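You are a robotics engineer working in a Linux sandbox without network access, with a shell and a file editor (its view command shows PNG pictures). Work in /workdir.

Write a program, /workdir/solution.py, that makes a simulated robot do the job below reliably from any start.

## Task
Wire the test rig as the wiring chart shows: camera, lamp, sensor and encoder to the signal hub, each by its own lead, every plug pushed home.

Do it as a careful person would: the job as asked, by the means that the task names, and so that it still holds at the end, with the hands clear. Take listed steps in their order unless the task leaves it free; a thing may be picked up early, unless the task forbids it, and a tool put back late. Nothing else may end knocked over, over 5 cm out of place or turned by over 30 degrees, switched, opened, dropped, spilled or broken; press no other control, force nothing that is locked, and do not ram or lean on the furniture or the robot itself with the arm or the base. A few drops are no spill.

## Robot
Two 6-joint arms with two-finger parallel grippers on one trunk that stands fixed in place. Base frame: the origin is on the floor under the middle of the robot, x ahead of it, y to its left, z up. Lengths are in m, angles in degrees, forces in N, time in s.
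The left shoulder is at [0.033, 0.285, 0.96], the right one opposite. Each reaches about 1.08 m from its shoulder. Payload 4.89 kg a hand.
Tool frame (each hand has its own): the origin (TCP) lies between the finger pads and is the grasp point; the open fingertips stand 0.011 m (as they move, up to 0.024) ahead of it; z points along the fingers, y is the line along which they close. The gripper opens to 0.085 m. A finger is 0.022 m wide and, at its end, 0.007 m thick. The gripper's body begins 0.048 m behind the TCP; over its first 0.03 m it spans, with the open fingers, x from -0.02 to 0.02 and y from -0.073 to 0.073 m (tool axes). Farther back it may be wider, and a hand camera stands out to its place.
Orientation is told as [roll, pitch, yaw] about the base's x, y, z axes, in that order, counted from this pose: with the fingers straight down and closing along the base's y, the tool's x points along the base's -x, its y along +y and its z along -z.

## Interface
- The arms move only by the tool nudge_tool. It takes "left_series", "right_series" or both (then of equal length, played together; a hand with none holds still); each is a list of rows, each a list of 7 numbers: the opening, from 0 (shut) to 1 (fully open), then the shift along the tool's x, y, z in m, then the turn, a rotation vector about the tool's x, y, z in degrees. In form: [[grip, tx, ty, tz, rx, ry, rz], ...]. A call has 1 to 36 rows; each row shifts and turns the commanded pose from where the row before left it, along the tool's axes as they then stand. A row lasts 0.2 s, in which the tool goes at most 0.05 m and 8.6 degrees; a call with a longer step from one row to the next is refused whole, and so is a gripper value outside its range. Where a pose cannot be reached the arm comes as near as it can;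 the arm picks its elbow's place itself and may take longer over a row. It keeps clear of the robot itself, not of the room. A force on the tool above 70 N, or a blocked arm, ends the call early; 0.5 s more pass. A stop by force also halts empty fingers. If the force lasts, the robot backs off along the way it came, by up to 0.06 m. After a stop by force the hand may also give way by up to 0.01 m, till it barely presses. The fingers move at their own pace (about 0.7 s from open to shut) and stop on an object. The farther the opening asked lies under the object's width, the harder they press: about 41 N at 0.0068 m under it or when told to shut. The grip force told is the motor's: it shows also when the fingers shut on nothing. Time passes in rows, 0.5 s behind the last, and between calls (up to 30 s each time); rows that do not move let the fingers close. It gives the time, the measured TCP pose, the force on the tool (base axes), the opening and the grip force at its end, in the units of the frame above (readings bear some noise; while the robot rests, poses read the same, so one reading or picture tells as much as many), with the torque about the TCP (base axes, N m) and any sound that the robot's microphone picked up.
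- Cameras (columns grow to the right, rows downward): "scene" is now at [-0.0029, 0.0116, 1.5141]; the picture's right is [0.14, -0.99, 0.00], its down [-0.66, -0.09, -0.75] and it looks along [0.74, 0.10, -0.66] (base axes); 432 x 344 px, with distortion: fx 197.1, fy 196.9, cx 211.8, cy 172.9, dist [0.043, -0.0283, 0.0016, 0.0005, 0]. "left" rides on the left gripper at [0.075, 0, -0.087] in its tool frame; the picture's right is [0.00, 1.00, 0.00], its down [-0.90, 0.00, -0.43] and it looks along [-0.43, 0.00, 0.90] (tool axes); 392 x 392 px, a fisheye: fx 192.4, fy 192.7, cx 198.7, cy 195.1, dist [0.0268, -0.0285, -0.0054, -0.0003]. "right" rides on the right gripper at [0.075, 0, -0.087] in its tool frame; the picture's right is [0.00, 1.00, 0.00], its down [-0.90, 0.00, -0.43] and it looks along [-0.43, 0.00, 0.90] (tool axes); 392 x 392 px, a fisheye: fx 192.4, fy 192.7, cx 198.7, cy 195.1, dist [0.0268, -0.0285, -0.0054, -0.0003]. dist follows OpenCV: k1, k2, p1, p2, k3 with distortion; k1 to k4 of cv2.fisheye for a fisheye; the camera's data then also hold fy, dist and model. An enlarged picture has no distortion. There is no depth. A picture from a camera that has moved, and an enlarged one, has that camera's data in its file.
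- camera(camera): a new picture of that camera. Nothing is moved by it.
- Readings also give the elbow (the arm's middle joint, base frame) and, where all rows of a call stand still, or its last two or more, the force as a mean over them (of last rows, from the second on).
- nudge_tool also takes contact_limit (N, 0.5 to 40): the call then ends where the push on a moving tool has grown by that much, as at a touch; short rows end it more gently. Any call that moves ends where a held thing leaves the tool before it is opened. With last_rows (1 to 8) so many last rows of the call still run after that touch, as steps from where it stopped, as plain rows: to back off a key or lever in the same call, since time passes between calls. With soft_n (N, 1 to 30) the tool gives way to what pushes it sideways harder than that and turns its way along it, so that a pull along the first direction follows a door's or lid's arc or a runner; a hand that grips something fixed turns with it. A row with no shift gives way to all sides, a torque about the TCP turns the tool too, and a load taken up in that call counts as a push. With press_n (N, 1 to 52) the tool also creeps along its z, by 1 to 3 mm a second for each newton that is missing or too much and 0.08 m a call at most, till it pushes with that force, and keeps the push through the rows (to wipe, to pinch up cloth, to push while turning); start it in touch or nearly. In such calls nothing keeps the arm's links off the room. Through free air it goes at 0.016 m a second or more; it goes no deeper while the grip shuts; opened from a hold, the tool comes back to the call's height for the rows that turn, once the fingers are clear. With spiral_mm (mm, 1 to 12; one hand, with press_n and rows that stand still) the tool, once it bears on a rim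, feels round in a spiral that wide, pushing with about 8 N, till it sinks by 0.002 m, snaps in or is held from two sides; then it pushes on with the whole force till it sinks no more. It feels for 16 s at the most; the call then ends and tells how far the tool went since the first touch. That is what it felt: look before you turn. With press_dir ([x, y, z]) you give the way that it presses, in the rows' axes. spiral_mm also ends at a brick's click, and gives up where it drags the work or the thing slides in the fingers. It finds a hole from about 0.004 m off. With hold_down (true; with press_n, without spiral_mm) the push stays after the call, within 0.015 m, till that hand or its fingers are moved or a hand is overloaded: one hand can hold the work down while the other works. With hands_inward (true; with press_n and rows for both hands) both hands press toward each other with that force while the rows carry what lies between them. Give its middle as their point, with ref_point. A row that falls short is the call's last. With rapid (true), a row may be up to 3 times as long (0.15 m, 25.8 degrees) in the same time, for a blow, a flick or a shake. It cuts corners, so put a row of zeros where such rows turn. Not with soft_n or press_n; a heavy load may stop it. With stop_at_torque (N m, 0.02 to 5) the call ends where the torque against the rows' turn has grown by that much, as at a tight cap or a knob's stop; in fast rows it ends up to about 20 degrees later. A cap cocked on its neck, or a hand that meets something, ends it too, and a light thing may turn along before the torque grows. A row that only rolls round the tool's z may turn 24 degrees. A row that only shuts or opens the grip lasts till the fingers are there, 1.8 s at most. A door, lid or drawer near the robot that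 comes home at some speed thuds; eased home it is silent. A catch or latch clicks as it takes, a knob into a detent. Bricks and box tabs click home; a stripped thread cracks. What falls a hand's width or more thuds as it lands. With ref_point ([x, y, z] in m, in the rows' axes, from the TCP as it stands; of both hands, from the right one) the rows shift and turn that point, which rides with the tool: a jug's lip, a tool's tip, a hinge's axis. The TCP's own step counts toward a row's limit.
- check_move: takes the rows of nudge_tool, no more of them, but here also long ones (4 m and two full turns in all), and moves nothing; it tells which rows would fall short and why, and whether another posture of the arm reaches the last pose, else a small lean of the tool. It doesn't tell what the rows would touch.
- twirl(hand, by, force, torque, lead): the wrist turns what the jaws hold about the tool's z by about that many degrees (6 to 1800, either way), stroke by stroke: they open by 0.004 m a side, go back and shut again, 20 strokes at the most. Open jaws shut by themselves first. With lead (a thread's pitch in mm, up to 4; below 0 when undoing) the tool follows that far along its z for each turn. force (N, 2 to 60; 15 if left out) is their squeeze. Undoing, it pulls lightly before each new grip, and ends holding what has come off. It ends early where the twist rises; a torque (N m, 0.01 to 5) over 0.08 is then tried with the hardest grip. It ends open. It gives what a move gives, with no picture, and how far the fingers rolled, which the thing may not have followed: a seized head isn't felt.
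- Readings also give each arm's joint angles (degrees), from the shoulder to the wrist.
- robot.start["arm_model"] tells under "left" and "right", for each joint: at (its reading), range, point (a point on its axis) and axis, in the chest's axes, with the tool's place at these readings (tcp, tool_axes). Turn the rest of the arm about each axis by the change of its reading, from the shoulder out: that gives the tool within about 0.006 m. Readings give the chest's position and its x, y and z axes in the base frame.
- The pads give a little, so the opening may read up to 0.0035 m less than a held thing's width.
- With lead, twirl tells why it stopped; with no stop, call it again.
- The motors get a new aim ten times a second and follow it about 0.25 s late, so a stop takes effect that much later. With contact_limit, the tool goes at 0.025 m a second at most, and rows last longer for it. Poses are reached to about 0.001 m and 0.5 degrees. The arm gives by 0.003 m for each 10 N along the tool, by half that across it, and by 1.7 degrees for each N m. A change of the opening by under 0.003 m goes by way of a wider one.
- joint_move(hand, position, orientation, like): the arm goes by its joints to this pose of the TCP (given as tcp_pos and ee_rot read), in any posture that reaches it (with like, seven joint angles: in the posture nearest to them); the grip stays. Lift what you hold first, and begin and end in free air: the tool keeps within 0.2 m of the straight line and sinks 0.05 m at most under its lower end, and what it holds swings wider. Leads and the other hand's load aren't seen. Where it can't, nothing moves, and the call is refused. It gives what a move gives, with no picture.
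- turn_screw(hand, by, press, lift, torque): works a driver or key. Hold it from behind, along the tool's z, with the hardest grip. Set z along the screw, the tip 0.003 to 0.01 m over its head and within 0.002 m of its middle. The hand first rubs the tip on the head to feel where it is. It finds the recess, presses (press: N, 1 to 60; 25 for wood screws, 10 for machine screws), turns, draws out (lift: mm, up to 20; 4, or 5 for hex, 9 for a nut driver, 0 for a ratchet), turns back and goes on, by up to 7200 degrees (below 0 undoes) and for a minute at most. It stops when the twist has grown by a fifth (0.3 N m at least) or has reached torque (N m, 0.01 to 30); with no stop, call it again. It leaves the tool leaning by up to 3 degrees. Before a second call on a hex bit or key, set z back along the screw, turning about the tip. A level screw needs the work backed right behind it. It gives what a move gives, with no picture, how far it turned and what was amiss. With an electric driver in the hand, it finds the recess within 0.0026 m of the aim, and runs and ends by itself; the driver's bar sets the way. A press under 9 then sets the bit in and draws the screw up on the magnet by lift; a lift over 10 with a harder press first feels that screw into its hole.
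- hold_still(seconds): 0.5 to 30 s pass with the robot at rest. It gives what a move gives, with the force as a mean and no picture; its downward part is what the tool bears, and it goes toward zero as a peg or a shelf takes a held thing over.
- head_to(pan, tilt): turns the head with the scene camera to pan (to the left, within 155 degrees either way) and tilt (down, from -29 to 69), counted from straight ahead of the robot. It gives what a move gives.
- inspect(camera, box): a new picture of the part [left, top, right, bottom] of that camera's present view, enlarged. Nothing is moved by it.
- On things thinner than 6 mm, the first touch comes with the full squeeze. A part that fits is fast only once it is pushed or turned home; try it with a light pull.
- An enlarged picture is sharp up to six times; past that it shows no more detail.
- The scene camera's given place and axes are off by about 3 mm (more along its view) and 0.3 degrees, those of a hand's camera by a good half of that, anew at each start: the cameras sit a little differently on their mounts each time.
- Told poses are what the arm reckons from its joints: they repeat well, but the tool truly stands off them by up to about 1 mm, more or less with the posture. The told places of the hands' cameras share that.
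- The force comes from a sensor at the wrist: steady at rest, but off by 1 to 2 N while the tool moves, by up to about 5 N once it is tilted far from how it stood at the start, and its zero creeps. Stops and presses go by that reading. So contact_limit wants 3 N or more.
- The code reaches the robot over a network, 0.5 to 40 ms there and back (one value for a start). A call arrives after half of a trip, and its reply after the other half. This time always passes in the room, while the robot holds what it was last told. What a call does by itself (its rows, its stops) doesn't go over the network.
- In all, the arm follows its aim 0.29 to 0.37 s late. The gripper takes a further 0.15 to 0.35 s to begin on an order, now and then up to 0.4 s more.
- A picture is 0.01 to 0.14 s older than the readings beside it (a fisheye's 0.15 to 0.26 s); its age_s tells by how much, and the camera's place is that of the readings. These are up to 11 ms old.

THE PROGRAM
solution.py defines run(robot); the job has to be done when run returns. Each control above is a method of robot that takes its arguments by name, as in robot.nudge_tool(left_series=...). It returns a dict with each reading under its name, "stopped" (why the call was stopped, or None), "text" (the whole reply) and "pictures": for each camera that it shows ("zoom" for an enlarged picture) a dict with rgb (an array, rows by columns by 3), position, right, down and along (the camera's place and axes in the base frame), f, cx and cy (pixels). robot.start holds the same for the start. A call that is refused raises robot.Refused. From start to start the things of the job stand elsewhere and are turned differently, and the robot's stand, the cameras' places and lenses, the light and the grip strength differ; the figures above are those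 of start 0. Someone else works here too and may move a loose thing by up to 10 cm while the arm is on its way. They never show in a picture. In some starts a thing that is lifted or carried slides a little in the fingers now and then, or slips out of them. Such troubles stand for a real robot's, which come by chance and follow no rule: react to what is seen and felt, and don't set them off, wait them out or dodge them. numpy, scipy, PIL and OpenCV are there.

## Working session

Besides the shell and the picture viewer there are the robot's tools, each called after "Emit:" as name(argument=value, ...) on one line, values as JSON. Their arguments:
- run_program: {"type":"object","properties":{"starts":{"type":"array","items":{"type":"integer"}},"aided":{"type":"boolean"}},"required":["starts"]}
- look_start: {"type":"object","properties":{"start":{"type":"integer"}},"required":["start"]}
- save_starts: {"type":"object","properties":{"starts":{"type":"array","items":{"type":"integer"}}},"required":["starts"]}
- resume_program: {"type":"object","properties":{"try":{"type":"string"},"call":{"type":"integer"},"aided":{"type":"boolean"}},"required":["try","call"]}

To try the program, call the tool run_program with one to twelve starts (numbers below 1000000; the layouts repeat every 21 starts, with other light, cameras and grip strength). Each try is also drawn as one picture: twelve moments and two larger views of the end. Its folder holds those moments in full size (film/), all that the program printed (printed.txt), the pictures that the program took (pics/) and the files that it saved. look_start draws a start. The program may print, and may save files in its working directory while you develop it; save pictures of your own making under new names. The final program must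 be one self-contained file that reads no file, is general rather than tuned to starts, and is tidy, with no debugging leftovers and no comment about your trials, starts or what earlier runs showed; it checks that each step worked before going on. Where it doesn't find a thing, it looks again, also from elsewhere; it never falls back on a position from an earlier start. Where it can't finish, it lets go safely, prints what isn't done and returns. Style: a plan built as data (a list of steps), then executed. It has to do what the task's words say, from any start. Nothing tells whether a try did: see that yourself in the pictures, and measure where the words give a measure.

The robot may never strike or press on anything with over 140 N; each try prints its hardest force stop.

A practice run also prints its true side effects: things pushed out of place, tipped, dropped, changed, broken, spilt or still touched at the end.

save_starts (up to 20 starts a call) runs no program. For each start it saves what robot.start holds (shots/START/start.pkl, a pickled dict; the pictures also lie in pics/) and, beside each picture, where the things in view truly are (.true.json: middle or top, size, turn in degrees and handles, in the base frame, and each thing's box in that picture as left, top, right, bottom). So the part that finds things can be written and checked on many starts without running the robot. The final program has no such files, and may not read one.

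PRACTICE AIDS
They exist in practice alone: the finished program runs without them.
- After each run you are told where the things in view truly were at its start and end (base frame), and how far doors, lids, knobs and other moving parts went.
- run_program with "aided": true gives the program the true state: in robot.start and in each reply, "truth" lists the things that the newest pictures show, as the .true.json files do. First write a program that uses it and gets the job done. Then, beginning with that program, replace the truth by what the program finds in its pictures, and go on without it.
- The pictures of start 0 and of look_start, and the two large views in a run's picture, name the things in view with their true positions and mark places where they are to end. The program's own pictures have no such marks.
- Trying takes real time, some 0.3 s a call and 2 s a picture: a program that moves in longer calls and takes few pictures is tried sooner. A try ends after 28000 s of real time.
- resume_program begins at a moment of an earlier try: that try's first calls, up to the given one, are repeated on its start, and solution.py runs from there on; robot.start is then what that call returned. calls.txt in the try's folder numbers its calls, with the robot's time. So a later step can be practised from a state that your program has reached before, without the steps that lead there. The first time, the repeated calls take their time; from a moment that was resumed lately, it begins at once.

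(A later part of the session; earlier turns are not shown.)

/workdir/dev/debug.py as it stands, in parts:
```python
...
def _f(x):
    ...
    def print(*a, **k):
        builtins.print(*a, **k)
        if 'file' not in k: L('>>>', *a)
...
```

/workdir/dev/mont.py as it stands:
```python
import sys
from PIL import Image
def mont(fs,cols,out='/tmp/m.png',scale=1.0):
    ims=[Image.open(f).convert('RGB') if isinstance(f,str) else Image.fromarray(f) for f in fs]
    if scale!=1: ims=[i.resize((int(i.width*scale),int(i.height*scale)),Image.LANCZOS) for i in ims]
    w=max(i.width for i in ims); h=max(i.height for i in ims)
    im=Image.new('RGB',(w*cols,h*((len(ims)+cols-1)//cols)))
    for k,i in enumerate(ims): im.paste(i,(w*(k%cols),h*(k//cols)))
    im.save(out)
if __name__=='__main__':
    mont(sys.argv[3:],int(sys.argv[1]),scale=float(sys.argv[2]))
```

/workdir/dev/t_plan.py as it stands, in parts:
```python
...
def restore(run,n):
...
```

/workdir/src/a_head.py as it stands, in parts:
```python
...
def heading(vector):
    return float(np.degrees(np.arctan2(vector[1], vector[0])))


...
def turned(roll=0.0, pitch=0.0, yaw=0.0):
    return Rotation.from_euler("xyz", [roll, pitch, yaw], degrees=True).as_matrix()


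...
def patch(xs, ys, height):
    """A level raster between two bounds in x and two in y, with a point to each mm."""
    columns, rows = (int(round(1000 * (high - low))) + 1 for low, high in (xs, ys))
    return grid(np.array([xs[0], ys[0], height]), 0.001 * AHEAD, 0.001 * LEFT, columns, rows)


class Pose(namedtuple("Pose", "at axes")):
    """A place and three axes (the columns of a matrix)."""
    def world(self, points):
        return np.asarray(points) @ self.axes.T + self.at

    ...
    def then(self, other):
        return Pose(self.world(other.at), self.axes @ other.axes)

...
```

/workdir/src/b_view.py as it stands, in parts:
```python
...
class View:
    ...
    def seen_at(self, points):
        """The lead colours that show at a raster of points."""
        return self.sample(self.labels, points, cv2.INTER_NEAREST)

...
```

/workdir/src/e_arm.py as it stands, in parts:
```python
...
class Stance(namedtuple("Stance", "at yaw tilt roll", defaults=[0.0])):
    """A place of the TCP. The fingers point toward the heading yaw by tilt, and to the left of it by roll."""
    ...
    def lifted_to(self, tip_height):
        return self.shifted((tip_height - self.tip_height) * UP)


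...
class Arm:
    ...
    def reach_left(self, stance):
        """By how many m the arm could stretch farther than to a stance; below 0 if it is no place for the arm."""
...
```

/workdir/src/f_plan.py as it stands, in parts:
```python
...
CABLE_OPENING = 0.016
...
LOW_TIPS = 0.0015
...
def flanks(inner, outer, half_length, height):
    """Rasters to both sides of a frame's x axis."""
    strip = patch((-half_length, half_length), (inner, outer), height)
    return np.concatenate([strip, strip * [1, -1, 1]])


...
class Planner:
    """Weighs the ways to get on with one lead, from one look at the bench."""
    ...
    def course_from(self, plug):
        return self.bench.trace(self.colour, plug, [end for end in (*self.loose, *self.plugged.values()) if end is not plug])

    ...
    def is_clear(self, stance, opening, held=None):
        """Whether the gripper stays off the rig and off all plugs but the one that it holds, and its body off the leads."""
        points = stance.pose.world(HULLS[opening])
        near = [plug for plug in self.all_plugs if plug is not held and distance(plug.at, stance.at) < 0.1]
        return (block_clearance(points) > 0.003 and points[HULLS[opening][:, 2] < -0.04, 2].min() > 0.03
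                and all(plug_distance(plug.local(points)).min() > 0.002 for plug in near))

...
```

```bash
cd /workdir && cat src/f_plan.py
```

```text
# ---------------------------------------------------------------- choosing what to do

PLUG_OPENING = 0.025
CABLE_OPENING = 0.016
HULLS = {opening: gripper_hull(opening) for opening in (PLUG_OPENING, CABLE_OPENING)}
TILTS = (20, 10, 0, 30)
LOW_TIPS = 0.0015
TIPS_OVER_CABLE = 0.0048
DROP_HEIGHT = 0.008
STANDOFF = 0.035
RAISED_ZONE = -0.12  # beyond this x the leads that are plugged in hang in the air
LEG_SPACING = 0.048  # a lead springs back to a U with its plugs this far apart

# A way to take hold of a lead. spot is the pose of the plug or of the bit of cable that is gripped.
# ends tells where the plugs that come along will lie, in the spot's frame, once it is laid down
# again, and hang how high it has to be lifted for them to hang free. slack is the length of cable
# to the other end.
Hold = namedtuple("Hold", "cost arm spot stance opening ends hang slack")


def plug_stance(plug, tilt, tip_height=LOW_TIPS):
    """The stance with the pads on a plug's body, and the fingertips that high over its underside."""
    stance = Stance(plug.at, plug.yaw, tilt).lifted_to(plug.at[2] - PLUG_HALF[2] + tip_height)
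    return stance.shifted(-(0.002 + (stance.at - plug.at)[2] * np.tan(np.radians(tilt))) * level(plug.yaw))


def flanks(inner, outer, half_length, height):
    """Rasters to both sides of a frame's x axis."""
    strip = patch((-half_length, half_length), (inner, outer), height)
    return np.concatenate([strip, strip * [1, -1, 1]])


def strain(spare_reach):
    """The cost of working near the end of an arm's reach."""
    return 12 * max(0.0, 0.05 - spare_reach)


def cheapest(options):
    return min(options, key=lambda option: option[0], default=None)


class Planner:
    """Weighs the ways to get on with one lead, from one look at the bench."""

    def __init__(self, rig, arms, bench, link, failures):
        self.rig, self.arms, self.bench, self.failures = rig, arms, bench, failures
        self.colour, self.label = link.colour, LABELS[link.colour]
        self.plugged, self.loose = bench.plugged[link], bench.loose[link]
        self.free = [socket for socket in (link.port, link.device) if socket not in self.plugged]
        self.anchor = next((plug.world(SLEEVE_END * AHEAD) for plug in self.plugged.values()), None)
        self.all_plugs = [plug for other in bench.loose for plug in (*bench.plugged[other].values(), *bench.loose[other])]
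        self.fixed_labels = [LABELS[other.colour] for other, plugs in bench.plugged.items() if other != link and plugs]

    @cached_property
    def room(self):
        return self.bench.room(None if self.plugged else self.colour)

    def course_from(self, plug):
        return self.bench.trace(self.colour, plug, [end for end in (*self.loose, *self.plugged.values()) if end is not plug])

    def is_trapped(self):
        """Whether a lead that is plugged in crosses this one."""
        across = patch((0.0, 0.0), (-0.003, 0.003), 0.0)
        return any(np.isin(self.bench.seen_at(spot.world(across)), self.fixed_labels).any()
                   for plug in self.loose for spot in self.course_from(plug))

    def is_clear(self, stance, opening, held=None):
        """Whether the gripper stays off the rig and off all plugs but the one that it holds, and its body off the leads."""
        points = stance.pose.world(HULLS[opening])
        near = [plug for plug in self.all_plugs if plug is not held and distance(plug.at, stance.at) < 0.1]
        return (block_clearance(points) > 0.003 and points[HULLS[opening][:, 2] < -0.04, 2].min() > 0.03
                and all(plug_distance(plug.local(points)).min() > 0.002 for plug in near))

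    def reach_left_at(self, socket, arm, tilt):
        return arm.reach_left(plug_stance(self.rig.seat(socket), tilt).shifted(0.01 * AHEAD))

    def doubt(self, spot, opening):
        """The cost of holding a spot where such a hold has failed before."""
        return sum(2.0 for at, tried in self.failures if tried == opening and distance(at, spot.at) < 0.02)

    # ------------------------------------------------------------ ways to take hold

    def plug_holds(self):
        for plug in self.loose:
            over = self.bench.seen_at(plug.world(patch((-0.013, 0.022), (-0.004, 0.004), PLUG_HALF[2])))
            if np.mean((over > 0) & (over != self.label)) > 0.06:
                continue
            labels, points = self.bench.clutter(self.colour, plug)
            crowded = len(labels) > 15
            # A cable in the air would be caught between the fingers and taken along.
            raised = [self.label] + self.fixed_labels * int(plug.at[0] > RAISED_ZONE)
            snagged = np.sum(np.isin(labels, raised) & (np.abs(points[:, 1]) < 0.016)) > 12
            for arm, (rank, tilt) in product(self.arms, enumerate(TILTS)):
                stance = plug_stance(plug, tilt)
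                spare = arm.reach_left(stance)
                if spare > SPARE_REACH and self.is_clear(stance, PLUG_OPENING, plug):
                    cost = 0.2 * rank + crowded * (0.3 + 0.02 * tilt) + 5 * snagged + strain(spare)
                    yield Hold(cost + self.doubt(plug, PLUG_OPENING), arm, plug, stance, PLUG_OPENING, [BASE], 0.0, CABLE_LENGTH)

    def cable_grips(self, plug):
        """Holds on bare bits of the cable, without ends; their slack is the length of cable to the given plug."""
        course = self.course_from(plug)
        in_the_air = plug.at[2] - PLUG_HALF[2]
        for step in range(3 + 2 * int(in_the_air / 0.003), len(course) - 1, 2):
            spot = Pose(course[step].at, turned(yaw=heading(course[step + 1].at - course[step - 1].at)))
            beside = self.bench.seen_at(spot.world(flanks(0.006, 0.018, 0.014, 0.0)))
            under = self.bench.seen_at(spot.world(patch((-0.012, 0.012), (-0.004, 0.004), 0.0)))
            stray = np.mean(beside > 0) + np.mean((under > 0) & (under != self.label))
            if spot.at[0] < self.bench.front + 0.003 or stray > 0.08:
                continue
            for arm, turn in product(self.arms, (0, 180)):
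                grip = spot.then(Pose(np.zeros(3), turned(yaw=turn)))
                stance = Stance(grip.at, grip.yaw, 0).lifted_to(LOW_TIPS)
                if arm.reach_left(stance) > SPARE_REACH and self.is_clear(stance, CABLE_OPENING):
                    cost = 15 * stray + abs(wrap(grip.yaw)) / 900 + self.doubt(grip, CABLE_OPENING)
                    yield Hold(cost, arm, grip, stance, CABLE_OPENING, [], 0.0, 0.005 * (step + 1) - in_the_air)

    def neck_holds(self):
        """Holds on the cable close behind a loose plug."""
        for plug in self.loose:
            for hold in self.cable_grips(plug):
                if hold.slack < 0.16:
                    way = heading(hold.spot.local(plug.at))
                    end = Pose((hold.slack - SLEEVE_END) * level(way), turned(yaw=way))
                    yield hold._replace(cost=hold.cost + 15 * hold.slack, ends=[end],
                                        hang=hold.slack + PLUG_LENGTH, slack=CABLE_LENGTH - hold.slack)

    def middle_holds(self):
        """Holds by which the whole lead can be lifted."""
        for plug in self.loose:
            for hold in self.cable_grips(plug):
                off_middle = abs(hold.slack - CABLE_LENGTH / 2)
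                if off_middle < 0.14:
                    way = heading(hold.spot.local(np.mean([end.at for end in self.loose], 0)))
                    legs = CABLE_LENGTH / 2 + np.array([off_middle, -off_middle])
                    ends = [Pose((leg + 0.012) * level(way), turned(yaw=way)) for leg in legs]
                    yield hold._replace(cost=hold.cost + 25 * off_middle, ends=ends, hang=legs[0] + PLUG_LENGTH)

    # ------------------------------------------------------------ ways into a socket

    def upset(self, places, yaw, other_places, side, socket):
        """The cost of what the springy lead does to its other plug, on that side, when the first goes to a socket.

        If the U is opened and drawn backward, the other plug stays. If it is drawn far forward, the other plug
        swings outward. Otherwise it follows to the rig, where it is hard to get at.
        """
        rest = next(other for other in self.free if other != socket)
        outward = side * level(yaw + 90)
        travel = self.rig.seat(socket).at - STANDOFF * AHEAD - places
        advance, closing = travel @ level(yaw), travel @ outward > 0
        following = np.where(closing, 0.4 + 12 * np.clip(0.22 - advance, 0, 0.2), 1.2 * np.clip(advance / 0.08 + 0.25, 0, 1))
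        swung_to = other_places[..., 0] + outward[0] * np.where(closing, 0.03, 0.35 * np.maximum(advance - 0.03, 0))
        cramped = 40 * np.maximum(self.bench.front + 0.04 - swung_to, 0) + 25 * np.maximum(swung_to + 0.055, 0)
        crossed = side * (self.rig.sockets[rest] - self.rig.sockets[socket])[1] < 0
        return 3 * crossed + following + cramped

    def best_connection(self):
        """The cheapest way for a plug to go straight into a socket: cost, hold and socket; or None."""
        options = []
        for hold, socket in product(self.plug_holds(), self.free):
            spare = self.reach_left_at(socket, hold.arm, hold.stance.tilt)
            if spare > SPARE_REACH:
                plug = hold.spot
                cost = hold.cost + strain(spare) + distance(plug.at, self.rig.sockets[socket])
                for other in self.loose:
                    if other is not plug:
                        cost += self.upset(plug.at, plug.yaw, other.at, np.sign(plug.local(other.at)[1]), socket)
                options.append((cost, hold, socket))
        return cheapest(options)

    # ------------------------------------------------------------ ways to a better place

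    def places(self, hold):
        """Poses to which a held spot could be laid, with their costs, the best first."""
        whole = len(hold.ends) == 2
        goal = self.rig.sockets[self.free].mean(0) - 0.13 * AHEAD
        scatter = 0.02 + 0.05 * hold.hang
        xs, ys = np.arange(-0.05 - scatter, self.bench.front + 0.04 + scatter, -0.012), np.arange(-0.33, 0.331, 0.015)
        landings = np.array(list(product(xs, ys, [hold.spot.at[2]])))
        options = []
        for pin in range(-105, 106, 15):
            axes = turned(yaw=pin - hold.ends[0].yaw)
            spots = landings - axes @ hold.ends[0].at
            aside = whole * LEG_SPACING / 2 * level(pin + 90)
            ends = np.array([spots + axes @ end.at + along * level(pin) + side * aside
                             for end, along, side in product(hold.ends, (-0.015, 0.025), (-1, 1))])
            crowding = 1 - np.minimum(self.bench.lookup(self.room, ends).min(0) / (scatter + 0.01), 1)
            costs = 4 * crowding + 2 * distance(landings, goal) + 6 * np.abs(landings - goal)[:, 0]
            if whole:
                sockets = sorted(self.free, key=lambda socket: -self.rig.sockets[socket][1])
                costs += np.minimum(*(self.upset(landings - side * aside, pin, landings + side * aside, side, socket)
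                                      for side, socket in zip((-1, 1), sockets)))
            else:
                costs += abs(pin) / 200 + abs(wrap(pin - hold.spot.yaw - hold.ends[0].yaw)) / 300
            fine = (spots[:, 0] > self.bench.front + (0.05 if whole else 0.025)) & (spots[:, 0] < -0.05)
            if self.anchor is not None:
                fine &= distance(spots, self.anchor) < hold.slack - 0.07
                fine &= distance(landings + hold.hang * UP, self.anchor) < hold.slack - 0.05
            options += [(cost, Pose(spot, axes)) for cost, spot in zip(costs[fine], spots[fine])]
        return sorted(options, key=lambda option: option[0])

    def is_handy(self, hold, place):
        """Whether the plugs can go on to their sockets once the held spot lies at a place."""
        ends = [place.then(end) for end in hold.ends]
        return all(any(min(self.reach_left_at(socket, arm, tilt), arm.reach_left(plug_stance(end, tilt)) - 0.02) > SPARE_REACH
                       for arm, end, tilt in product(self.arms, ends, TILTS[:2])) for socket in self.free)

    def stances_along(self, hold, points, yaw):
        """The stances that take a held cable through the points, or None."""
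        way = []
        for point in points:
            stance = hold.arm.reaching(point, yaw)
            if stance is None or not self.is_clear(stance, hold.opening):
                return None
            way.append(stance)
        return way

    def laying(self, hold, place):
        """The stances that lay a hold down at a place, or None. A cable is kept taut in an arc about its plugs' pins."""
        if hold.opening == PLUG_OPENING:
            stance = plug_stance(place, hold.stance.tilt)
            fine = hold.arm.reach_left(stance) > SPARE_REACH and self.is_clear(stance, PLUG_OPENING, hold.spot)
            return [stance] if fine else None
        radius, back = hold.hang - DROP_HEIGHT - 0.002, -level(place.yaw + hold.ends[0].yaw)
        pivot = at_height(place.at, DROP_HEIGHT) - radius * back
        arc = [pivot + radius * (np.sin(angle) * back + np.cos(angle) * UP) for angle in np.radians((0, 22, 45, 68, 90))]
        return self.stances_along(hold, [arc[0] + 0.035 * UP, *arc], place.yaw)

    def lifting(self, hold):
        """The stances that lift a hold till its plugs hang free, or None.

        A whole lead is first drawn toward the rig, so that it drags no other lead over the bench's edge.
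        """
        if hold.opening == PLUG_OPENING:
            return [hold.stance]
        top = at_height(hold.spot.at, hold.hang + 0.03)
        if self.anchor is not None and distance(top, self.anchor) > hold.slack - 0.02:
            return None
        if len(hold.ends) == 1:
            return self.stances_along(hold, [top], hold.spot.yaw)
        inward = max(-0.09 - top[0], 0) * AHEAD
        away = np.sign(hold.spot.at[1] - hold.spot.world(hold.ends[0].at)[1]) * LEFT
        ways = (self.stances_along(hold, [at_height(top + shift, 0.05), top + shift], hold.spot.yaw)
                for shift in (inward + 0.05 * away, inward, inward - 0.04 * away, 0.0))
        return next(filter(None, ways), None)

    def best_move(self, holds):
        """The cheapest way to lay the lead somewhere better by one of the holds, or None.

        It gives the cost, the hold, the place, and the stances on the way up and on the way down.
        """
        options = []
        for hold in sorted(holds, key=lambda hold: hold.cost)[:16]:
            if len(options) < 4 and (up := self.lifting(hold)):
                for cost, place in self.places(hold)[:400]:
                    if self.is_handy(hold, place) and (down := self.laying(hold, place)):
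                        options.append((hold.cost + cost, hold, place, up, down))
                        break
        return cheapest(options)

    def best_pull(self):
        """The cheapest way to pull in a loose lead whose middle is beyond the bench's edge: cost, hold and stances; or None."""
        holds = list(self.middle_holds())
        options = []
        if all(hold.hang > CABLE_LENGTH / 2 + PLUG_LENGTH + 0.035 for hold in holds):
            for hold in holds:
                goal = at_height(hold.spot.at + 0.1 * AHEAD, DROP_HEIGHT)
                way = self.stances_along(hold, [hold.spot.at + 0.02 * UP, goal], hold.spot.yaw)
                if way and hold.spot.at[0] < self.bench.front + 0.05:
                    options.append((hold.cost, hold, way))
        return cheapest(options)

    def best_haul(self):
        """The cheapest way to draw in a lead by its plugged end: cost, hold and stances; or None."""
        options = []
        for plug in self.plugged.values():
            for hold, side in product(self.cable_grips(plug), (1, -1)):
                radius = min(hold.slack, CABLE_LENGTH / 2) - 0.012
                pivot = np.array([-0.06, *self.anchor[1:]])
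                arc = [pivot + radius * (side * np.sin(angle) * LEFT + np.cos(angle) * UP) for angle in np.radians((0, 30, 60, 90))]
                down = at_height(arc[-1] - 0.015 * AHEAD, DROP_HEIGHT)
                if way := self.stances_along(hold, [*arc, down], hold.spot.yaw):
                    crowding = 1 - min(self.bench.lookup(self.room, down - 0.05 * AHEAD) / 0.05, 1)
                    options.append((hold.cost + crowding + 15 * abs(hold.slack - CABLE_LENGTH / 2), hold, way))
        return cheapest(options)
```

```bash
cd /workdir && cat src/g_job.py; cat dev/debug.py; cat build.sh; cat dev/log.sh
```

```text
# ---------------------------------------------------------------- the job

PARKING = np.array([0.50, 0.37, 1.10])
SEARCH_POINTS = [(0.8, 0.0, 0.77), (0.8, 0.3, 0.77), (0.8, -0.3, 0.77), (0.6, 0.0, 0.8), (1.0, 0.0, 0.75), (0.7, 0.0, 0.95)]
SURVEY_POINTS = [(-0.11, y, 0.0) for y in (0.28, 0.0, -0.28)]
HOVER = 0.045
CARRY_HEIGHT = 0.05
CARRY_LANE = -0.085
TRAVEL_HEIGHT = 0.14
HOME_TOLERANCE = 0.0035


def execute(plan):
    """Runs a list of steps; each is an action followed by its arguments."""
    for action, *arguments in plan:
        action(*arguments)


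def attempt(plan):
    """Runs a list of steps up to the first that fails; tells whether all of them worked."""
    try:
        execute(plan)
    except Setback as setback:
        print(f"setback: {setback}")
        return False
    return True


class Job:
    def __init__(self, robot):
        self.body = Body(robot)
        self.head = Head(self.body)
        self.arms = [Arm(self.body, name) for name in HANDS]
        self.rig = self.bench = None
        self.links = []
        self.failures = []
        self.lifts = Counter()
        self.in_hand = None

    # ------------------------------------------------------------ getting ready

    def park(self, arm):
        """Takes an arm up and out of the head camera's way."""
        way = [Stance(arm.frame.local(PARKING * [1, arm.side, 1]), 0.0, 0.0)]
        if self.rig and arm.stance.tip_height < TRAVEL_HEIGHT:
            way.insert(0, arm.stance.lifted_to(TRAVEL_HEIGHT))
        arm.move(*way)

    def find_rig(self):
        """Finds the sockets and reads the chart, turning the head to other places until that works."""
        for point in SEARCH_POINTS:
            middle = np.array(point)
            self.head.turn_to(middle)
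            frame = BASE.shifted(middle)
            for _ in range(2):
                pictures = self.head.pictures(frame, SURVEY_POINTS, 0.2)
                views = [View(picture) for picture in pictures]
                rings = rings_in(views, frame.world(SOCKET_HEIGHT * UP))
                if len(rings) < 5:
                    break
                rig = Rig(views[0], rings)
                frame = rig.frame
                chart_middle = np.array([0.2, 0.0, 0.19])
                chart = View(self.head.pictures(frame, [chart_middle], 0.26)[0], frame)
                links = read_chart(chart, chart_middle, rig, [View(picture, frame) for picture in pictures])
                if links:
                    self.rig, self.links = rig, links
                    for arm in self.arms:
                        arm.frame = frame
                    return
        raise Setback("the rig and its chart were not found")

    def bare_spot(self):
        spots = patch((self.bench.front + 0.04, -0.06), (-0.1, 0.1), 0.0).reshape(-1, 3)
        return spots[np.argmax(self.bench.lookup(self.bench.room(), spots))]

    def centre_camera(self, arm):
        """Sees the open fingers against the bare bench, to learn where the hand camera truly sits."""
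        arm.opening = PLUG_OPENING
        stance = Stance(self.bare_spot() - 0.04 * AHEAD, 0.0, 0.0)
        arm.move(stance.lifted_to(TRAVEL_HEIGHT), stance.lifted_to(0.07), settle=True)
        arm.camera_error += finger_line(arm.look(arm.pose.world(0.017 * UP), 0.036), arm.pose)

    def sight_rig(self, arm):
        """Places the rig anew for an arm, by the rings that its own camera sees."""
        for x, y, z in ((-0.08, 0.0, 0.17), (-0.10, 0.04 * arm.side, 0.19), (-0.06, -0.03 * arm.side, 0.16)):
            arm.move(Stance(np.array([x, y, z]), 0.0, 20.0), settle=True)
            offset = self.rig.offset_in(arm.look(SOCKET_HEIGHT * UP, 0.12))
            if offset:
                arm.frame = arm.frame.then(offset)
                return
        raise Setback(f"the {arm.name} hand camera does not find the sockets")

    def feel_bench(self, arm):
        """Touches a bare spot of the bench, to learn how low the fingertips may go."""
        stance = Stance(self.bare_spot(), 0.0, 0.0)
        arm.move(stance.lifted_to(0.06), stance.lifted_to(0.02))
        if arm.feel(stance.lifted_to(0.005), limit=4.0)["stopped"]:
            return
        if arm.feel(stance.lifted_to(-0.008), limit=4.0, pace=0.0015)["stopped"]:
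            arm.floor = float(np.clip(arm.stance.tip_height, -0.004, 0.004))

    # ------------------------------------------------------------ looking

    def survey(self):
        pictures = self.head.pictures(self.rig.frame, SURVEY_POINTS, 0.2)
        self.bench = Bench([View(picture, self.rig.frame) for picture in pictures], self.rig, self.links)

    def survey_by_hand(self, arm):
        arm.move(Stance(np.array([-0.1, 0.05 * arm.side, 0.33]), 0.0, 0.0), settle=True)
        self.bench = Bench([arm.look(np.array(point) * [1, 0.8, 1], 0.22) for point in SURVEY_POINTS], self.rig, self.links)

    def sockets_to_do(self, link):
        """The link's sockets in which no plug is home."""
        plugged = self.bench.plugged[link]
        return [socket for socket in (link.port, link.device)
                if socket not in plugged or self.rig.seat(socket).local(plugged[socket].at)[0] < -HOME_TOLERANCE]

    # ------------------------------------------------------------ steps with a plug

    def hover(self, arm, stance, opening):
        arm.opening = opening
        arm.move(stance.lifted_to(TRAVEL_HEIGHT), stance.shifted(HOVER * UP), settle=True)

    def lower_onto(self, arm, stance):
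        """Lowers the open fingers from their hover round what they are to grip."""
        arm.feel(stance.shifted((HOVER - 0.005) * UP), stance.shifted(0.004 * UP))
        arm.feel(stance, pace=0.002)
        if arm.pose.at[2] > stance.at[2] + 0.004:
            raise Setback("the fingers came down on something")

    def grip_plug(self, arm, colour, expected, tilt):
        self.hover(arm, plug_stance(expected, tilt), PLUG_OPENING)
        view = arm.look(expected.at, 0.05)
        fit = fit_plug(view, colour, [expected], [0.006, 0.006, 0.0015, 4, 6, 10])
        plug = fit.pose
        if fit.filled < 0.7 or fit.matched < 0.035 or distance(plug.at, expected.at) > 0.012:
            raise Setback(f"the {colour} plug is not where it was seen")
        if fit.covered > 0.08:
            raise Setback(f"a lead lies over the {colour} plug")
        beside = view.seen_at(plug.world(flanks(0.011, 0.021, 0.013, CABLE_RADIUS - PLUG_HALF[2])))
        tips = (TIPS_OVER_CABLE if np.mean(beside > 0) > 0.02 else LOW_TIPS) + arm.floor
        self.lower_onto(arm, plug_stance(Pose(at_height(plug.at, expected.at[2]), plug.axes), tilt, tips))
        gap = arm.grip(0.0)
        if abs(gap - 2 * PLUG_HALF[1]) > 0.0025:
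            raise Setback(f"the fingers shut to {gap:.4f} m, not on the {colour} plug alone")
        pitch = -np.degrees(np.arcsin(plug.ahead[2]))
        self.in_hand = Pose(arm.pose.local(plug.at) * [1, 0, 1], arm.pose.axes.T @ turned(0, pitch, arm.stance.yaw))

    def check_held_plug(self, arm, colour, view):
        """Measures how the plug sits in the fingers."""
        expected = arm.pose.then(self.in_hand)
        guesses = [expected] + [expected.then(Pose(np.zeros(3), turned(pitch=pitch))) for pitch in (-12, 12)]
        fit = fit_plug(view, colour, guesses, [0.0025, 0.001, 0.0015, 0.5, 3.5, 0.7], gripped=True)
        if fit.matched < 0.008 or fit.filled < 0.2:
            raise Setback(f"the {colour} plug has slipped")
        self.in_hand = arm.pose.inverse().then(fit.pose)

    def stance_for(self, arm, plug):
        """The stance that puts the held plug's pin where a level pose has it, with the plug as level as the arm allows."""
        tool = plug.then(self.in_hand.inverse())
        pin = (PLUG_HALF[0] + PIN_LENGTH) * AHEAD
        level_tilt = np.clip(-np.degrees(np.arcsin(tool.axes[2, 0])), -2, 35)
        for tilt in level_tilt + np.arange(0, 11, 2):
            stance = Stance(plug.at, heading(tool.axes[:, 1]) - 90, tilt)
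            stance = stance.shifted(plug.world(pin) - stance.pose.then(self.in_hand).world(pin))
            if arm.reach_left(stance) > SPARE_REACH:
                break
        return stance

    def carry_plug(self, arm, place):
        """Takes the plug along the row of sockets and then to a pose. It turns late, so that its lead sweeps little."""
        start, goal = arm.stance.lifted_to(CARRY_HEIGHT), self.stance_for(arm, place)
        way = [start, goal.lifted_to(CARRY_HEIGHT), goal]
        entry = start.shifted(min(CARRY_LANE - start.at[0], 0) * AHEAD)
        for lane in ([entry, entry.shifted(share * (goal.at[1] - start.at[1]) * LEFT)] for share in (1.0, 0.7, 0.4)):
            if all(arm.reach_left(stance) > SPARE_REACH for stance in lane):
                way[1:1] = lane
                break
        arm.move(*way, pace=0.03, settle=True)

    def plug_in(self, arm, colour, socket):
        """From the standoff, aims the pin by the hand camera and pushes the plug home."""
        seat = self.rig.seat(socket)
        for _ in range(3):
            view = arm.look(arm.pose.world(self.in_hand.world(0.01 * AHEAD)), 0.036)
            self.check_held_plug(arm, colour, view)
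            ring = spot_ring(view, self.rig.sockets[socket], 0.006, 0.0075)
            aim = self.stance_for(arm, seat if ring is None else seat.shifted(ring - self.rig.sockets[socket]))
            if block_clearance(aim.pose.world(HULLS[PLUG_OPENING])) < -0.001:
                raise Setback(f"the {colour} plug sits too far back in the fingers")
            arm.move(aim.shifted(-0.025 * AHEAD), aim.shifted(-(PIN_LENGTH + 0.005) * AHEAD), pace=0.008)
            if self.push_home(arm, aim) or self.search_hole(arm, aim):
                return
            arm.move(aim.shifted(-STANDOFF * AHEAD), pace=0.01, settle=True)
        raise Setback(f"the {colour} plug does not go in")

    @staticmethod
    def is_home(arm, aim, reply):
        short = aim.at[0] - arm.pose.at[0]
        return short < (0.007 if "snap" in reply["text"] else 0.0015)

    def push_home(self, arm, aim):
        start = aim.shifted((arm.pose.at[0] - aim.at[0] + 0.001) * AHEAD)
        return self.is_home(arm, aim, arm.feel(start, aim.shifted(0.012 * AHEAD), limit=20.0, pace=0.0015))

    def search_hole(self, arm, aim):
        forward = [float(part) for part in arm.pose.axes.T @ AHEAD]
        return self.is_home(arm, aim, arm.nudge([np.zeros(6)] * 3, press_n=20, press_dir=forward, spiral_mm=7))

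    def seat_plug(self, arm, socket):
        """Pushes home a gripped plug that already sticks in its socket."""
        plug = arm.pose.then(self.in_hand)
        if not self.push_home(arm, arm.stance.shifted((self.rig.seat(socket).at[0] - plug.at[0]) * AHEAD)):
            raise Setback("the plug does not go home")

    def lay_plug(self, arm, colour, place):
        self.carry_plug(arm, place.shifted(0.015 * UP))
        self.check_held_plug(arm, colour, arm.look(arm.pose.world(self.in_hand.at), 0.036))
        goal = self.stance_for(arm, place)
        arm.feel(goal.lifted_to(max(goal.tip_height, LOW_TIPS + arm.floor)), pace=0.003)

    def let_go(self, arm, opening):
        arm.grip(opening)
        self.in_hand = None
        arm.move(arm.stance.shifted(0.03 * UP), pace=0.015)

    # ------------------------------------------------------------ steps with a cable

    def grip_cable(self, arm, colour, hold):
        self.hover(arm, hold.stance, CABLE_OPENING)
        spot = fit_cable(arm.look(hold.spot.at, 0.045), colour, hold.spot)
        if spot is None:
            raise Setback(f"the {colour} cable is not where it was seen")
        self.lower_onto(arm, Stance(spot.at, spot.yaw, 0.0).lifted_to(0.0007 + arm.floor))
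        if arm.grip(0.0) > 3 * CABLE_RADIUS:
            raise Setback(f"the fingers shut on more than the {colour} cable")

    def lift_cable(self, arm, colour, way):
        """Lifts the gripped cable through the stances and makes sure that it came along."""
        arm.move(*way, pace=0.015, settle=True)
        tips = arm.pose.then(BASE.shifted((FINGER_LENGTH - CABLE_RADIUS) * UP))
        shown = arm.look(tips.at, 0.03).seen_at(tips.world(patch((0.008, 0.018), (-0.005, 0.005), 0.0)))
        if np.mean(shown == LABELS[colour]) < 0.1:
            raise Setback(f"the {colour} cable is not in the fingers")

    def lay_cable(self, arm, way):
        """Lets what hangs from the fingers come to rest at the first stance, and lays it down through the others."""
        arm.move(way[0], pace=0.018, settle=True)
        arm.move(*way[1:-1], way[-1].shifted(0.017 * UP), pace=0.018)
        arm.feel(way[-1])

    # ------------------------------------------------------------ plans

    def plans(self, link):
        """Yields the ways to get a link on from the newest look, as cost, hold and steps, the simplest first."""
        planner = Planner(self.rig, self.arms, self.bench, link, self.failures)
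        colour = link.colour
        for socket in set(self.sockets_to_do(link)) & set(planner.plugged):
            arm = max(self.arms, key=lambda arm: planner.reach_left_at(socket, arm, TILTS[0]))
            plug = BASE.shifted(planner.plugged[socket].at)
            hold = Hold(0.0, arm, plug, plug_stance(plug, TILTS[0]), PLUG_OPENING, [], 0.0, 0.0)
            yield 0.0, hold, [(self.grip_plug, arm, colour, plug, TILTS[0]), (self.seat_plug, arm, socket)]

        # A lead that lies under a fixed one is lifted out whole, or it would end up looped round that one.
        trapped = 8.0 * (not planner.plugged and not self.lifts[link] and planner.is_trapped())
        if found := planner.best_connection():
            cost, hold, socket = found
            yield trapped + cost, hold, [
                (self.grip_plug, hold.arm, colour, hold.spot, hold.stance.tilt),
                (self.carry_plug, hold.arm, self.rig.seat(socket).shifted(-STANDOFF * AHEAD)),
                (self.plug_in, hold.arm, colour, socket)]
        dragging = trapped + 2.0 * (not planner.plugged)
        if found := planner.best_move(planner.plug_holds()):
            cost, hold, place, _, _ = found
            yield dragging + 2.5 + (cost + hold.cost) / 2, hold, [
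                (self.grip_plug, hold.arm, colour, hold.spot, hold.stance.tilt),
                (self.lay_plug, hold.arm, colour, place)]
        if found := planner.best_move(planner.neck_holds()):
            cost, hold, _, up, down = found
            yield dragging + 3.0 + cost / 2, hold, [
                (self.grip_cable, hold.arm, colour, hold),
                (self.lift_cable, hold.arm, colour, up),
                (self.lay_cable, hold.arm, down)]
        if not planner.plugged and (found := planner.best_pull()):
            cost, hold, way = found
            yield 2.5 + cost / 2, hold, [
                (self.grip_cable, hold.arm, colour, hold),
                (self.lift_cable, hold.arm, colour, way[:1]),
                (self.lay_cable, hold.arm, way)]
        if not planner.plugged and (found := planner.best_move(planner.middle_holds())):
            cost, hold, _, up, down = found
            yield 3.0 + 0.7 * self.lifts[link] + cost / 2, hold, [
                (self.grip_cable, hold.arm, colour, hold),
                (self.lift_cable, hold.arm, colour, up),
                (self.lay_cable, hold.arm, down),
                (self.lifts.update, [link])]
        if planner.free and (found := planner.best_haul()):
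            cost, hold, way = found
            yield 7.0 + 5.0 * len(planner.loose) + cost / 2, hold, [
                (self.grip_cable, hold.arm, colour, hold),
                (self.lift_cable, hold.arm, colour, way[:1]),
                (self.lay_cable, hold.arm, way)]

    def next_plan(self, link):
        options = []
        for option in self.plans(link):
            options.append(option)
            if option[0] < 2.5:
                break
        return cheapest(options)

    def set_down(self, arm):
        """Sets down what the shut hand may hold, well in from the bench's edge."""
        stance = arm.stance
        if stance.tip_height > 0.012 and arm.reading("finger_gap") > 0.001:
            over = stance.shifted((CARRY_LANE - stance.at[0]) * AHEAD)
            inward = 0.0 if self.in_hand else -0.7 * np.sign(stance.at[1]) * stance.tip_height
            self.lay_cable(arm, [over, over.shifted(inward * LEFT).lifted_to(0.004)])

    def connect(self, link, tries):
        """Works on a link until both of its plugs are seen to be home."""
        for _ in range(tries):
            if not self.sockets_to_do(link):
                return
            found = self.next_plan(link)
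            for arm in self.arms:
                if found is None:
                    attempt([(self.survey_by_hand, arm)])
                    attempt([(self.park, arm)])
                    found = self.next_plan(link)
            if found is None:
                return
            _, hold, plan = found
            if not attempt(plan):
                self.failures.append((hold.spot.at, hold.opening))
                if hold.arm.opening == 0.0:
                    attempt([(self.set_down, hold.arm)])
            for step in ((self.let_go, hold.arm, hold.opening), (self.park, hold.arm), (self.survey,)):
                attempt([step])


def run(robot):
    job = Job(robot)
    preparation = [(job.park, arm) for arm in job.arms] + [(job.find_rig,), (job.survey,)]
    preparation += [(step, arm) for arm in job.arms for step in (job.centre_camera, job.sight_rig, job.feel_bench, job.park)]
    if attempt(preparation):
        execute([(job.connect, link, tries) for tries in (9, 5, 3) for link in job.links])
    undone = [link.colour for link in job.links if job.bench is None or job.sockets_to_do(link)]
    if undone or not job.links:
        print("not done:", ", ".join(f"the {colour} lead" for colour in undone) or "all leads")
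    else:
        print("all leads are connected as the chart shows")




# ======== development suffix
import time as _time, traceback as _tb, pickle as _pickle
_log = open('log.txt', 'w')
_J = {}
def L(*a):
    print(*a, file=_log, flush=True)
def _f(x):
    if isinstance(x, Hold): return f"Hold(c={x.cost:.2f} {x.arm.name} {_f(x.spot)} t={x.stance.tilt} hang={x.hang:.3f})"
    if isinstance(x, Stance): return f"S({np.round(1000*x.at,1).tolist()},{x.yaw:.1f},{x.tilt:.1f}{'' if abs(x.roll)<1 else ',%.0f'%x.roll})"
    if isinstance(x, Pose): return f"P({np.round(1000*x.at,1).tolist()},{np.round(Rotation.from_matrix(x.axes).as_euler('xyz',degrees=True),1).tolist()})"
    if isinstance(x, Arm): return x.name
    if isinstance(x, Link): return x.colour
    if isinstance(x, np.ndarray): return str(np.round(1000*x,1).tolist())
    if isinstance(x, (list, tuple)): return '['+', '.join(_f(i) for i in x)+']'
    if isinstance(x, dict): return '{'+', '.join(f'{k}:{_f(v)}' for k,v in x.items())+'}'
    return str(x)
def execute(plan):
    for action, *arguments in plan:
        L(f"#{_J.get('n',0)} t={_J.get('t',0)}", action.__name__, *map(_f, arguments)) if action.__name__ not in ('park','survey','let_go') else None
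        action(*arguments)
_call = Body.call
def _logged_call(self, control, **k):
    r = _call(self, control, **k)
    _J['n'] = _J.get('n', 0) + 1; _J['t'] = r.get('clock', _J.get('t'))
    if control == 'inspect': _J['pics'] = _J.get('pics', [])[-2:] + [r['pictures']['zoom']]
    if 'truth' in r: _J['truth'] = r['truth']
    if control == 'nudge_tool':
        h = 'left' if 'left_series' in k else 'right'
        heard = [l for l in r['text'].split('\n') if l.startswith(('heard', 'the '))]
        arm = [a for a in _J['job'].arms if a.name == h][0]
        heard += [l for l in r['text'].split('\n') if ':' not in l[:28] and l not in heard and l != r['stopped'] and 'joints allow' not in l]
        if heard or r['stopped'] or len(k[h+'_series']) == 1:
            L(f"      #{_J['n']} {h} {_f(arm.stance)} F{r[h+'_contact_force']} gap {r[h+'_finger_gap']}", *heard, (r['stopped'] or '').replace('the force on the tool changed by as much as was asked','LIMIT')[:70])
    return r
Body.call = _logged_call
_fit = fit_plug
def fit_plug(view, colour, guesses, slack, gripped=False):
    r = _fit(view, colour, guesses, slack, gripped)
    if view.size[0] == view.size[1]:
        L(f"      #{_J['n']} fit {_f(r.pose)} d={_f(guesses[0].inverse().then(r.pose))} fill {r.filled:.2f} cov {r.covered:.2f} m {r.matched:.3f}")
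        arm = min(_J['job'].arms, key=lambda a: distance(a.pose.at, view.pose.at))
        _pickle.dump(dict(picture=_J['pics'][-1], n=_J['n'], colour=colour, guesses=[tuple(g) for g in guesses], slack=slack, gripped=gripped, fit=tuple(r.pose), frame=tuple(arm.frame), camera=tuple(view.pose), tool=tuple(arm.pose), arm=arm.name, truth=_J.get('truth')), open(f"fit{_J['n']:03d}.pkl", 'wb'))
    return r
_spot = spot_ring
def spot_ring(view, expected, reach, radius):
    r = _spot(view, expected, reach, radius)
    if radius < 0.01: L('      ring', None if r is None else _f(r - expected))
    return r
_stock = Bench.__init__
def _logged_stock(b, views, rig, links):
    _stock(b, views, rig, links)
    self = _J['job']
    L(f"#{_J['n']} stock front {b.front:.3f}")
    for l in self.links:
        L('      ', l.colour, 'in', {k: round(1000*float(self.rig.seat(k).local(p.at)[0]),1) for k,p in b.plugged[l].items()}, 'loose', [(round(1000*p.at[0]), round(1000*p.at[1]), round(p.yaw)) for p in b.loose[l]])
    img = np.stack([cv2.remap(np.ascontiguousarray(v.rgb), *[v.project(b.RASTER).astype(np.float32)[..., i] for i in (0, 1)], cv2.INTER_LINEAR) for v in views])
    best = np.argmax([v.margin(b.RASTER) for v in views], 0)
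    img = np.take_along_axis(img, best[None, ..., None], 0)[0].copy()
    px = lambda p: tuple(int(c) for c in ((p - b.RASTER[0, 0]) * 1000)[:2])
    for l in self.links:
        for p in b.loose[l]: cv2.arrowedLine(img, px(p.at), px(p.at + 0.035 * p.ahead), (255, 255, 255), 1)
    cv2.imwrite(f"map{_J['n']:03d}.png", np.ascontiguousarray(img.transpose(1, 0, 2)[::-1, ::-1, ::-1])[:330])
    _pickle.dump(dict(pictures=_J['pics'], frame=tuple(self.rig.frame), sockets=self.rig.sockets, arms={a.name: (tuple(a.frame), a.floor) for a in self.arms}, failures=list(self.failures), clear=[l.colour for l in self.lifts.elements()]), open(f"stock{_J['n']:03d}.pkl", 'wb'))
Bench.__init__ = _logged_stock
_plans = Job.plans
def _logged_plans(self, link):
    for o in _plans(self, link):
        L(f"      option {o[0]:.2f} {o[1].arm.name}", [x[0].__name__ for x in o[2]][-1]); yield o
Job.plans = _logged_plans
_init = Job.__init__
def _logged_init(self, robot):
    _J['job'] = self; _pickle.dump({k: v for k, v in robot.start.items()}, open('start.pkl', 'wb')); _init(self, robot)
Job.__init__ = _logged_init
_run = run
def run(robot):
    import builtins
    global print
    def print(*a, **k):
        builtins.print(*a, **k)
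        if 'file' not in k: L('>>>', *a)
    try:
        _run(robot)
    except Exception:
        L(_tb.format_exc()); raise
    j = _J['job']
    L('frames', _f(j.rig.frame), [(_f(a.frame), round(1000*a.floor, 1), round(1000*a.camera_error, 1)) for a in j.arms], 'end', _J['t'], _J['n'])
#!/bin/sh
cd /workdir
cat src/[a-z]_*.py > solution.py
[ "$1" = final ] || cat dev/debug.py >> solution.py
python3 -m py_compile solution.py && wc -l solution.py
#!/bin/sh
# usage: log.sh RUN from_call to_call : compact log
sed -E "s/(left|right) joints allow a turn about the tool's z of: \[[^]]*\]//; s/; the commanded pose.*//; s/\(left hand\)|\(right hand\)//; s/\.0([],)])/\1/g; s/P\(\[([^]]*)\],\[0, 0, ([^]]*)\]\)/P(\1|\2)/g" runs/$1/log.txt | awk -v a=${2:-0} -v b=${3:-9999} '{ if (match($0,/#[0-9]+/)) n=substr($0,RSTART+1,RLENGTH-1)+0; if (n>=a && n<=b) print }' | grep -vE "^ +#[0-9]+ (left|right) S.*gap [0-9.]+ *$" | grep -vE "in \{[0-9]: -?[0-9.]+, [0-9]: -?[0-9.]+\} loose \[\]" | cut -c1-200
```

```bash
cd /workdir && cat dev/t_plan.py; ls runs | tail -20; ls runs/010_start4 | tr '\n' ' ' | cut -c1-1500
```

```text
"""usage: t_plan.py RUN N colour : replans from a saved survey"""
import sys,glob,time,json,pickle,os; sys.path.insert(0,'/workdir/dev')
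from cam import load; from mont import mont
os.chdir('/tmp')
exec(open('/workdir/solution.py').read())
class R:
    class Refused(Exception): pass
def restore(run,n):
    D='/workdir/runs/'+run
    r=R(); r.start=pickle.load(open(D+'/start.pkl','rb')); job=Job(r); _J['n']=n
    d=pickle.load(open(f'{D}/stock{n:03d}.pkl','rb'))
    if 'pictures' not in d:
        ins=[int(l.split()[0]) for l in open(D+'/calls.txt') if 'inspect' in l]; k=ins.index(n)
        d['pictures']=[load(f) for f in sorted(glob.glob(D+'/pics/*_zoom.png'))[k-2:k+1]]
    _J['pics']=d['pictures']
    rig=job.rig=Rig.__new__(Rig); rig.frame=Pose(*d['frame']); rig.sockets=d['sockets']; rig.ports=[2,3,4,5]; rig.devices=[0,1,6,7]
    job.links=[Link('blue',0,2),Link('yellow',1,4),Link('green',6,3),Link('red',7,5)]
    for a in job.arms: a.frame=Pose(*d['arms'][a.name][0]); a.floor=d['arms'][a.name][1]
    job.failures=d['failures']; job.lifts=Counter(l for c in d['clear'] for l in job.links if l.colour==c)
    job.bench=Bench([View(p,rig.frame) for p in d['pictures']],rig,job.links)
    return job
if __name__=='__main__':
  A=sys.argv[1:]
  for run,n,c in zip(A[::3],A[1::3],A[2::3]):
    job=restore(run,int(n)); l=[l for l in job.links if l.colour==c][0]
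    print(run,n,c,_f(job.bench.loose[l]),list(job.bench.plugged[l]))
    t=time.time()
    for cost,hold,plan in job.plans(l):
        print('  ',round(cost,2),_f(hold),*[(_f([x[-1][0],x[-1][-1]]) if isinstance(x[-1],list) else _f(x[-1])) for x in plan if x[0].__name__ in('plug_in','lay_plug','lay_cable')],round(time.time()-t,1))
007_start13
007_start14
007_start17
007_start19
007_start2
007_start3
007_start6
007_start8
007_start9
008_start0
009_start0
009_start14
009_start17
009_start3
010_start0
010_start1
010_start14
010_start2
010_start3
010_start4
calls.txt film film.png fit026.pkl fit031.pkl fit041.pkl fit047.pkl fit058.pkl fit063.pkl fit073.pkl fit081.pkl fit105.pkl fit113.pkl fit137.pkl fit142.pkl fit152.pkl fit157.pkl fit183.pkl fit188.pkl fit198.pkl fit203.pkl fit229.pkl fit234.pkl fit244.pkl fit249.pkl fit296.pkl fit301.pkl log.txt map012.png map039.png map056.png map071.png map079.png map087.png map103.png map111.png map119.png map135.png map150.png map165.png map181.png map196.png map211.png map227.png map242.png map257.png map272.png map278.png map294.png map309.png pics printed.txt solution.py start.pkl stock012.pkl stock039.pkl stock056.pkl stock071.pkl stock079.pkl stock087.pkl stock103.pkl stock111.pkl stock119.pkl stock135.pkl stock150.pkl stock165.pkl stock181.pkl stock196.pkl stock211.pkl stock227.pkl stock242.pkl stock257.pkl stock272.pkl stock278.pkl stock294.pkl stock309.pkl 
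```

```bash
cd /workdir && python3 dev/mont.py 2 1 runs/010_start4/map071.png runs/010_start4/map242.png runs/010_start0/map054.png runs/010_start0/map116.png runs/010_start0/map146.png runs/010_start1/map130.png && echo ok
```

```text
ok
```

View /tmp/m.png

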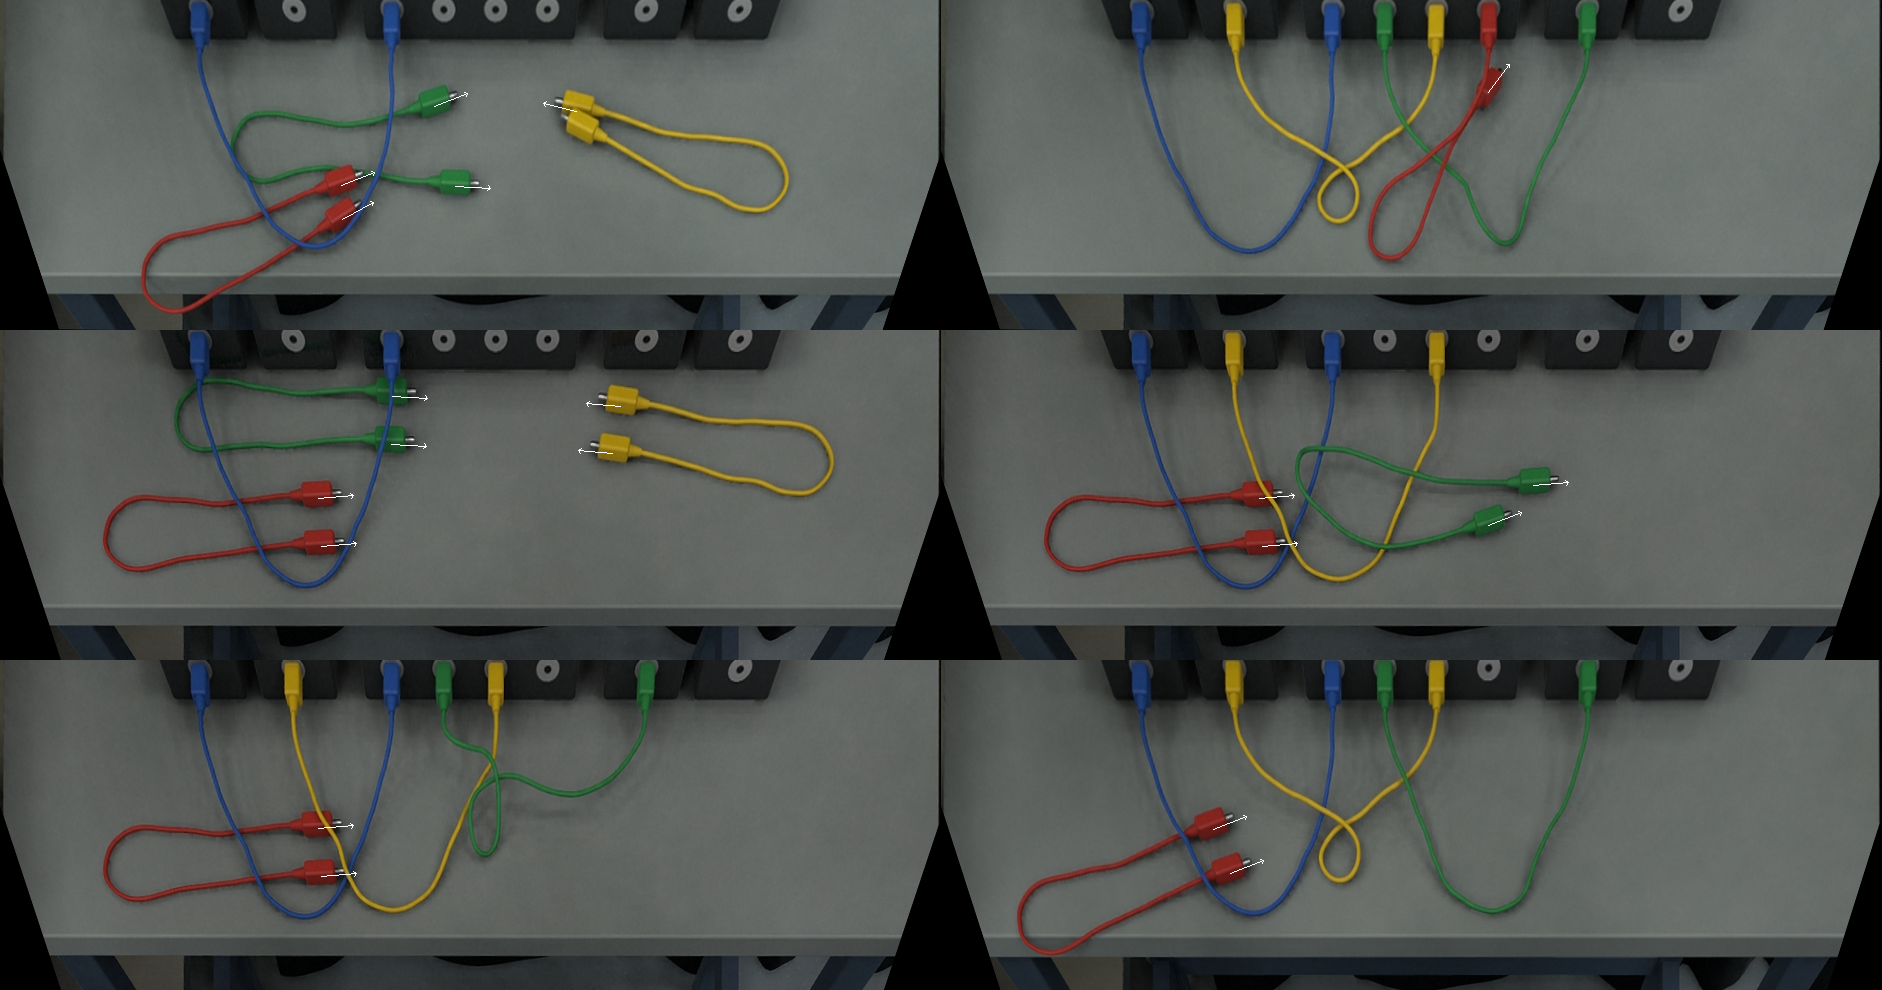

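```bash
cd /workdir && cat > dev/t_mid.py <<'EOF'
import sys; sys.argv_=sys.argv; A=sys.argv[1:]; sys.argv=sys.argv[:1]
exec(open('/workdir/dev/t_plan.py').read())
for run,n,c in zip(A[::3],A[1::3],A[2::3]):
    job=restore(run,int(n)); l=[l for l in job.links if l.colour==c][0]
    self=Planner(job.rig,job.arms,job.bench,l,[])
    for plug in self.loose[:1]:
        course=self.course_from(plug); print(run,n,c,len(course))
        for step in range(29,min(55,len(course)-1),2):
            spot = Pose(course[step].at, turned(yaw=heading(course[step + 1].at - course[step - 1].at)))
            beside = self.bench.seen_at(spot.world(flanks(0.006, 0.018, 0.014, 0.0)))
            under = self.bench.seen_at(spot.world(patch((-0.012, 0.012), (-0.004, 0.004), 0.0)))
            o=[]
            for arm, turn in product(self.arms, (0, 180)):
                grip = spot.then(Pose(np.zeros(3), turned(yaw=turn)))
                stance = Stance(grip.at, grip.yaw, 0).lifted_to(LOW_TIPS)
                o.append((round(arm.reach_left(stance),3), int(self.is_clear(stance, CABLE_OPENING))))
            print('  ',step,_f(spot),round(np.mean(beside>0),3),round(np.mean((under > 0) & (under != self.label)),2),o)
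EOF
python3 dev/t_mid.py 010_start0 54 yellow 010_start0 146 red 010_start1 130 red | sed 's/np.float64//g'
```

```text
(no output)
```

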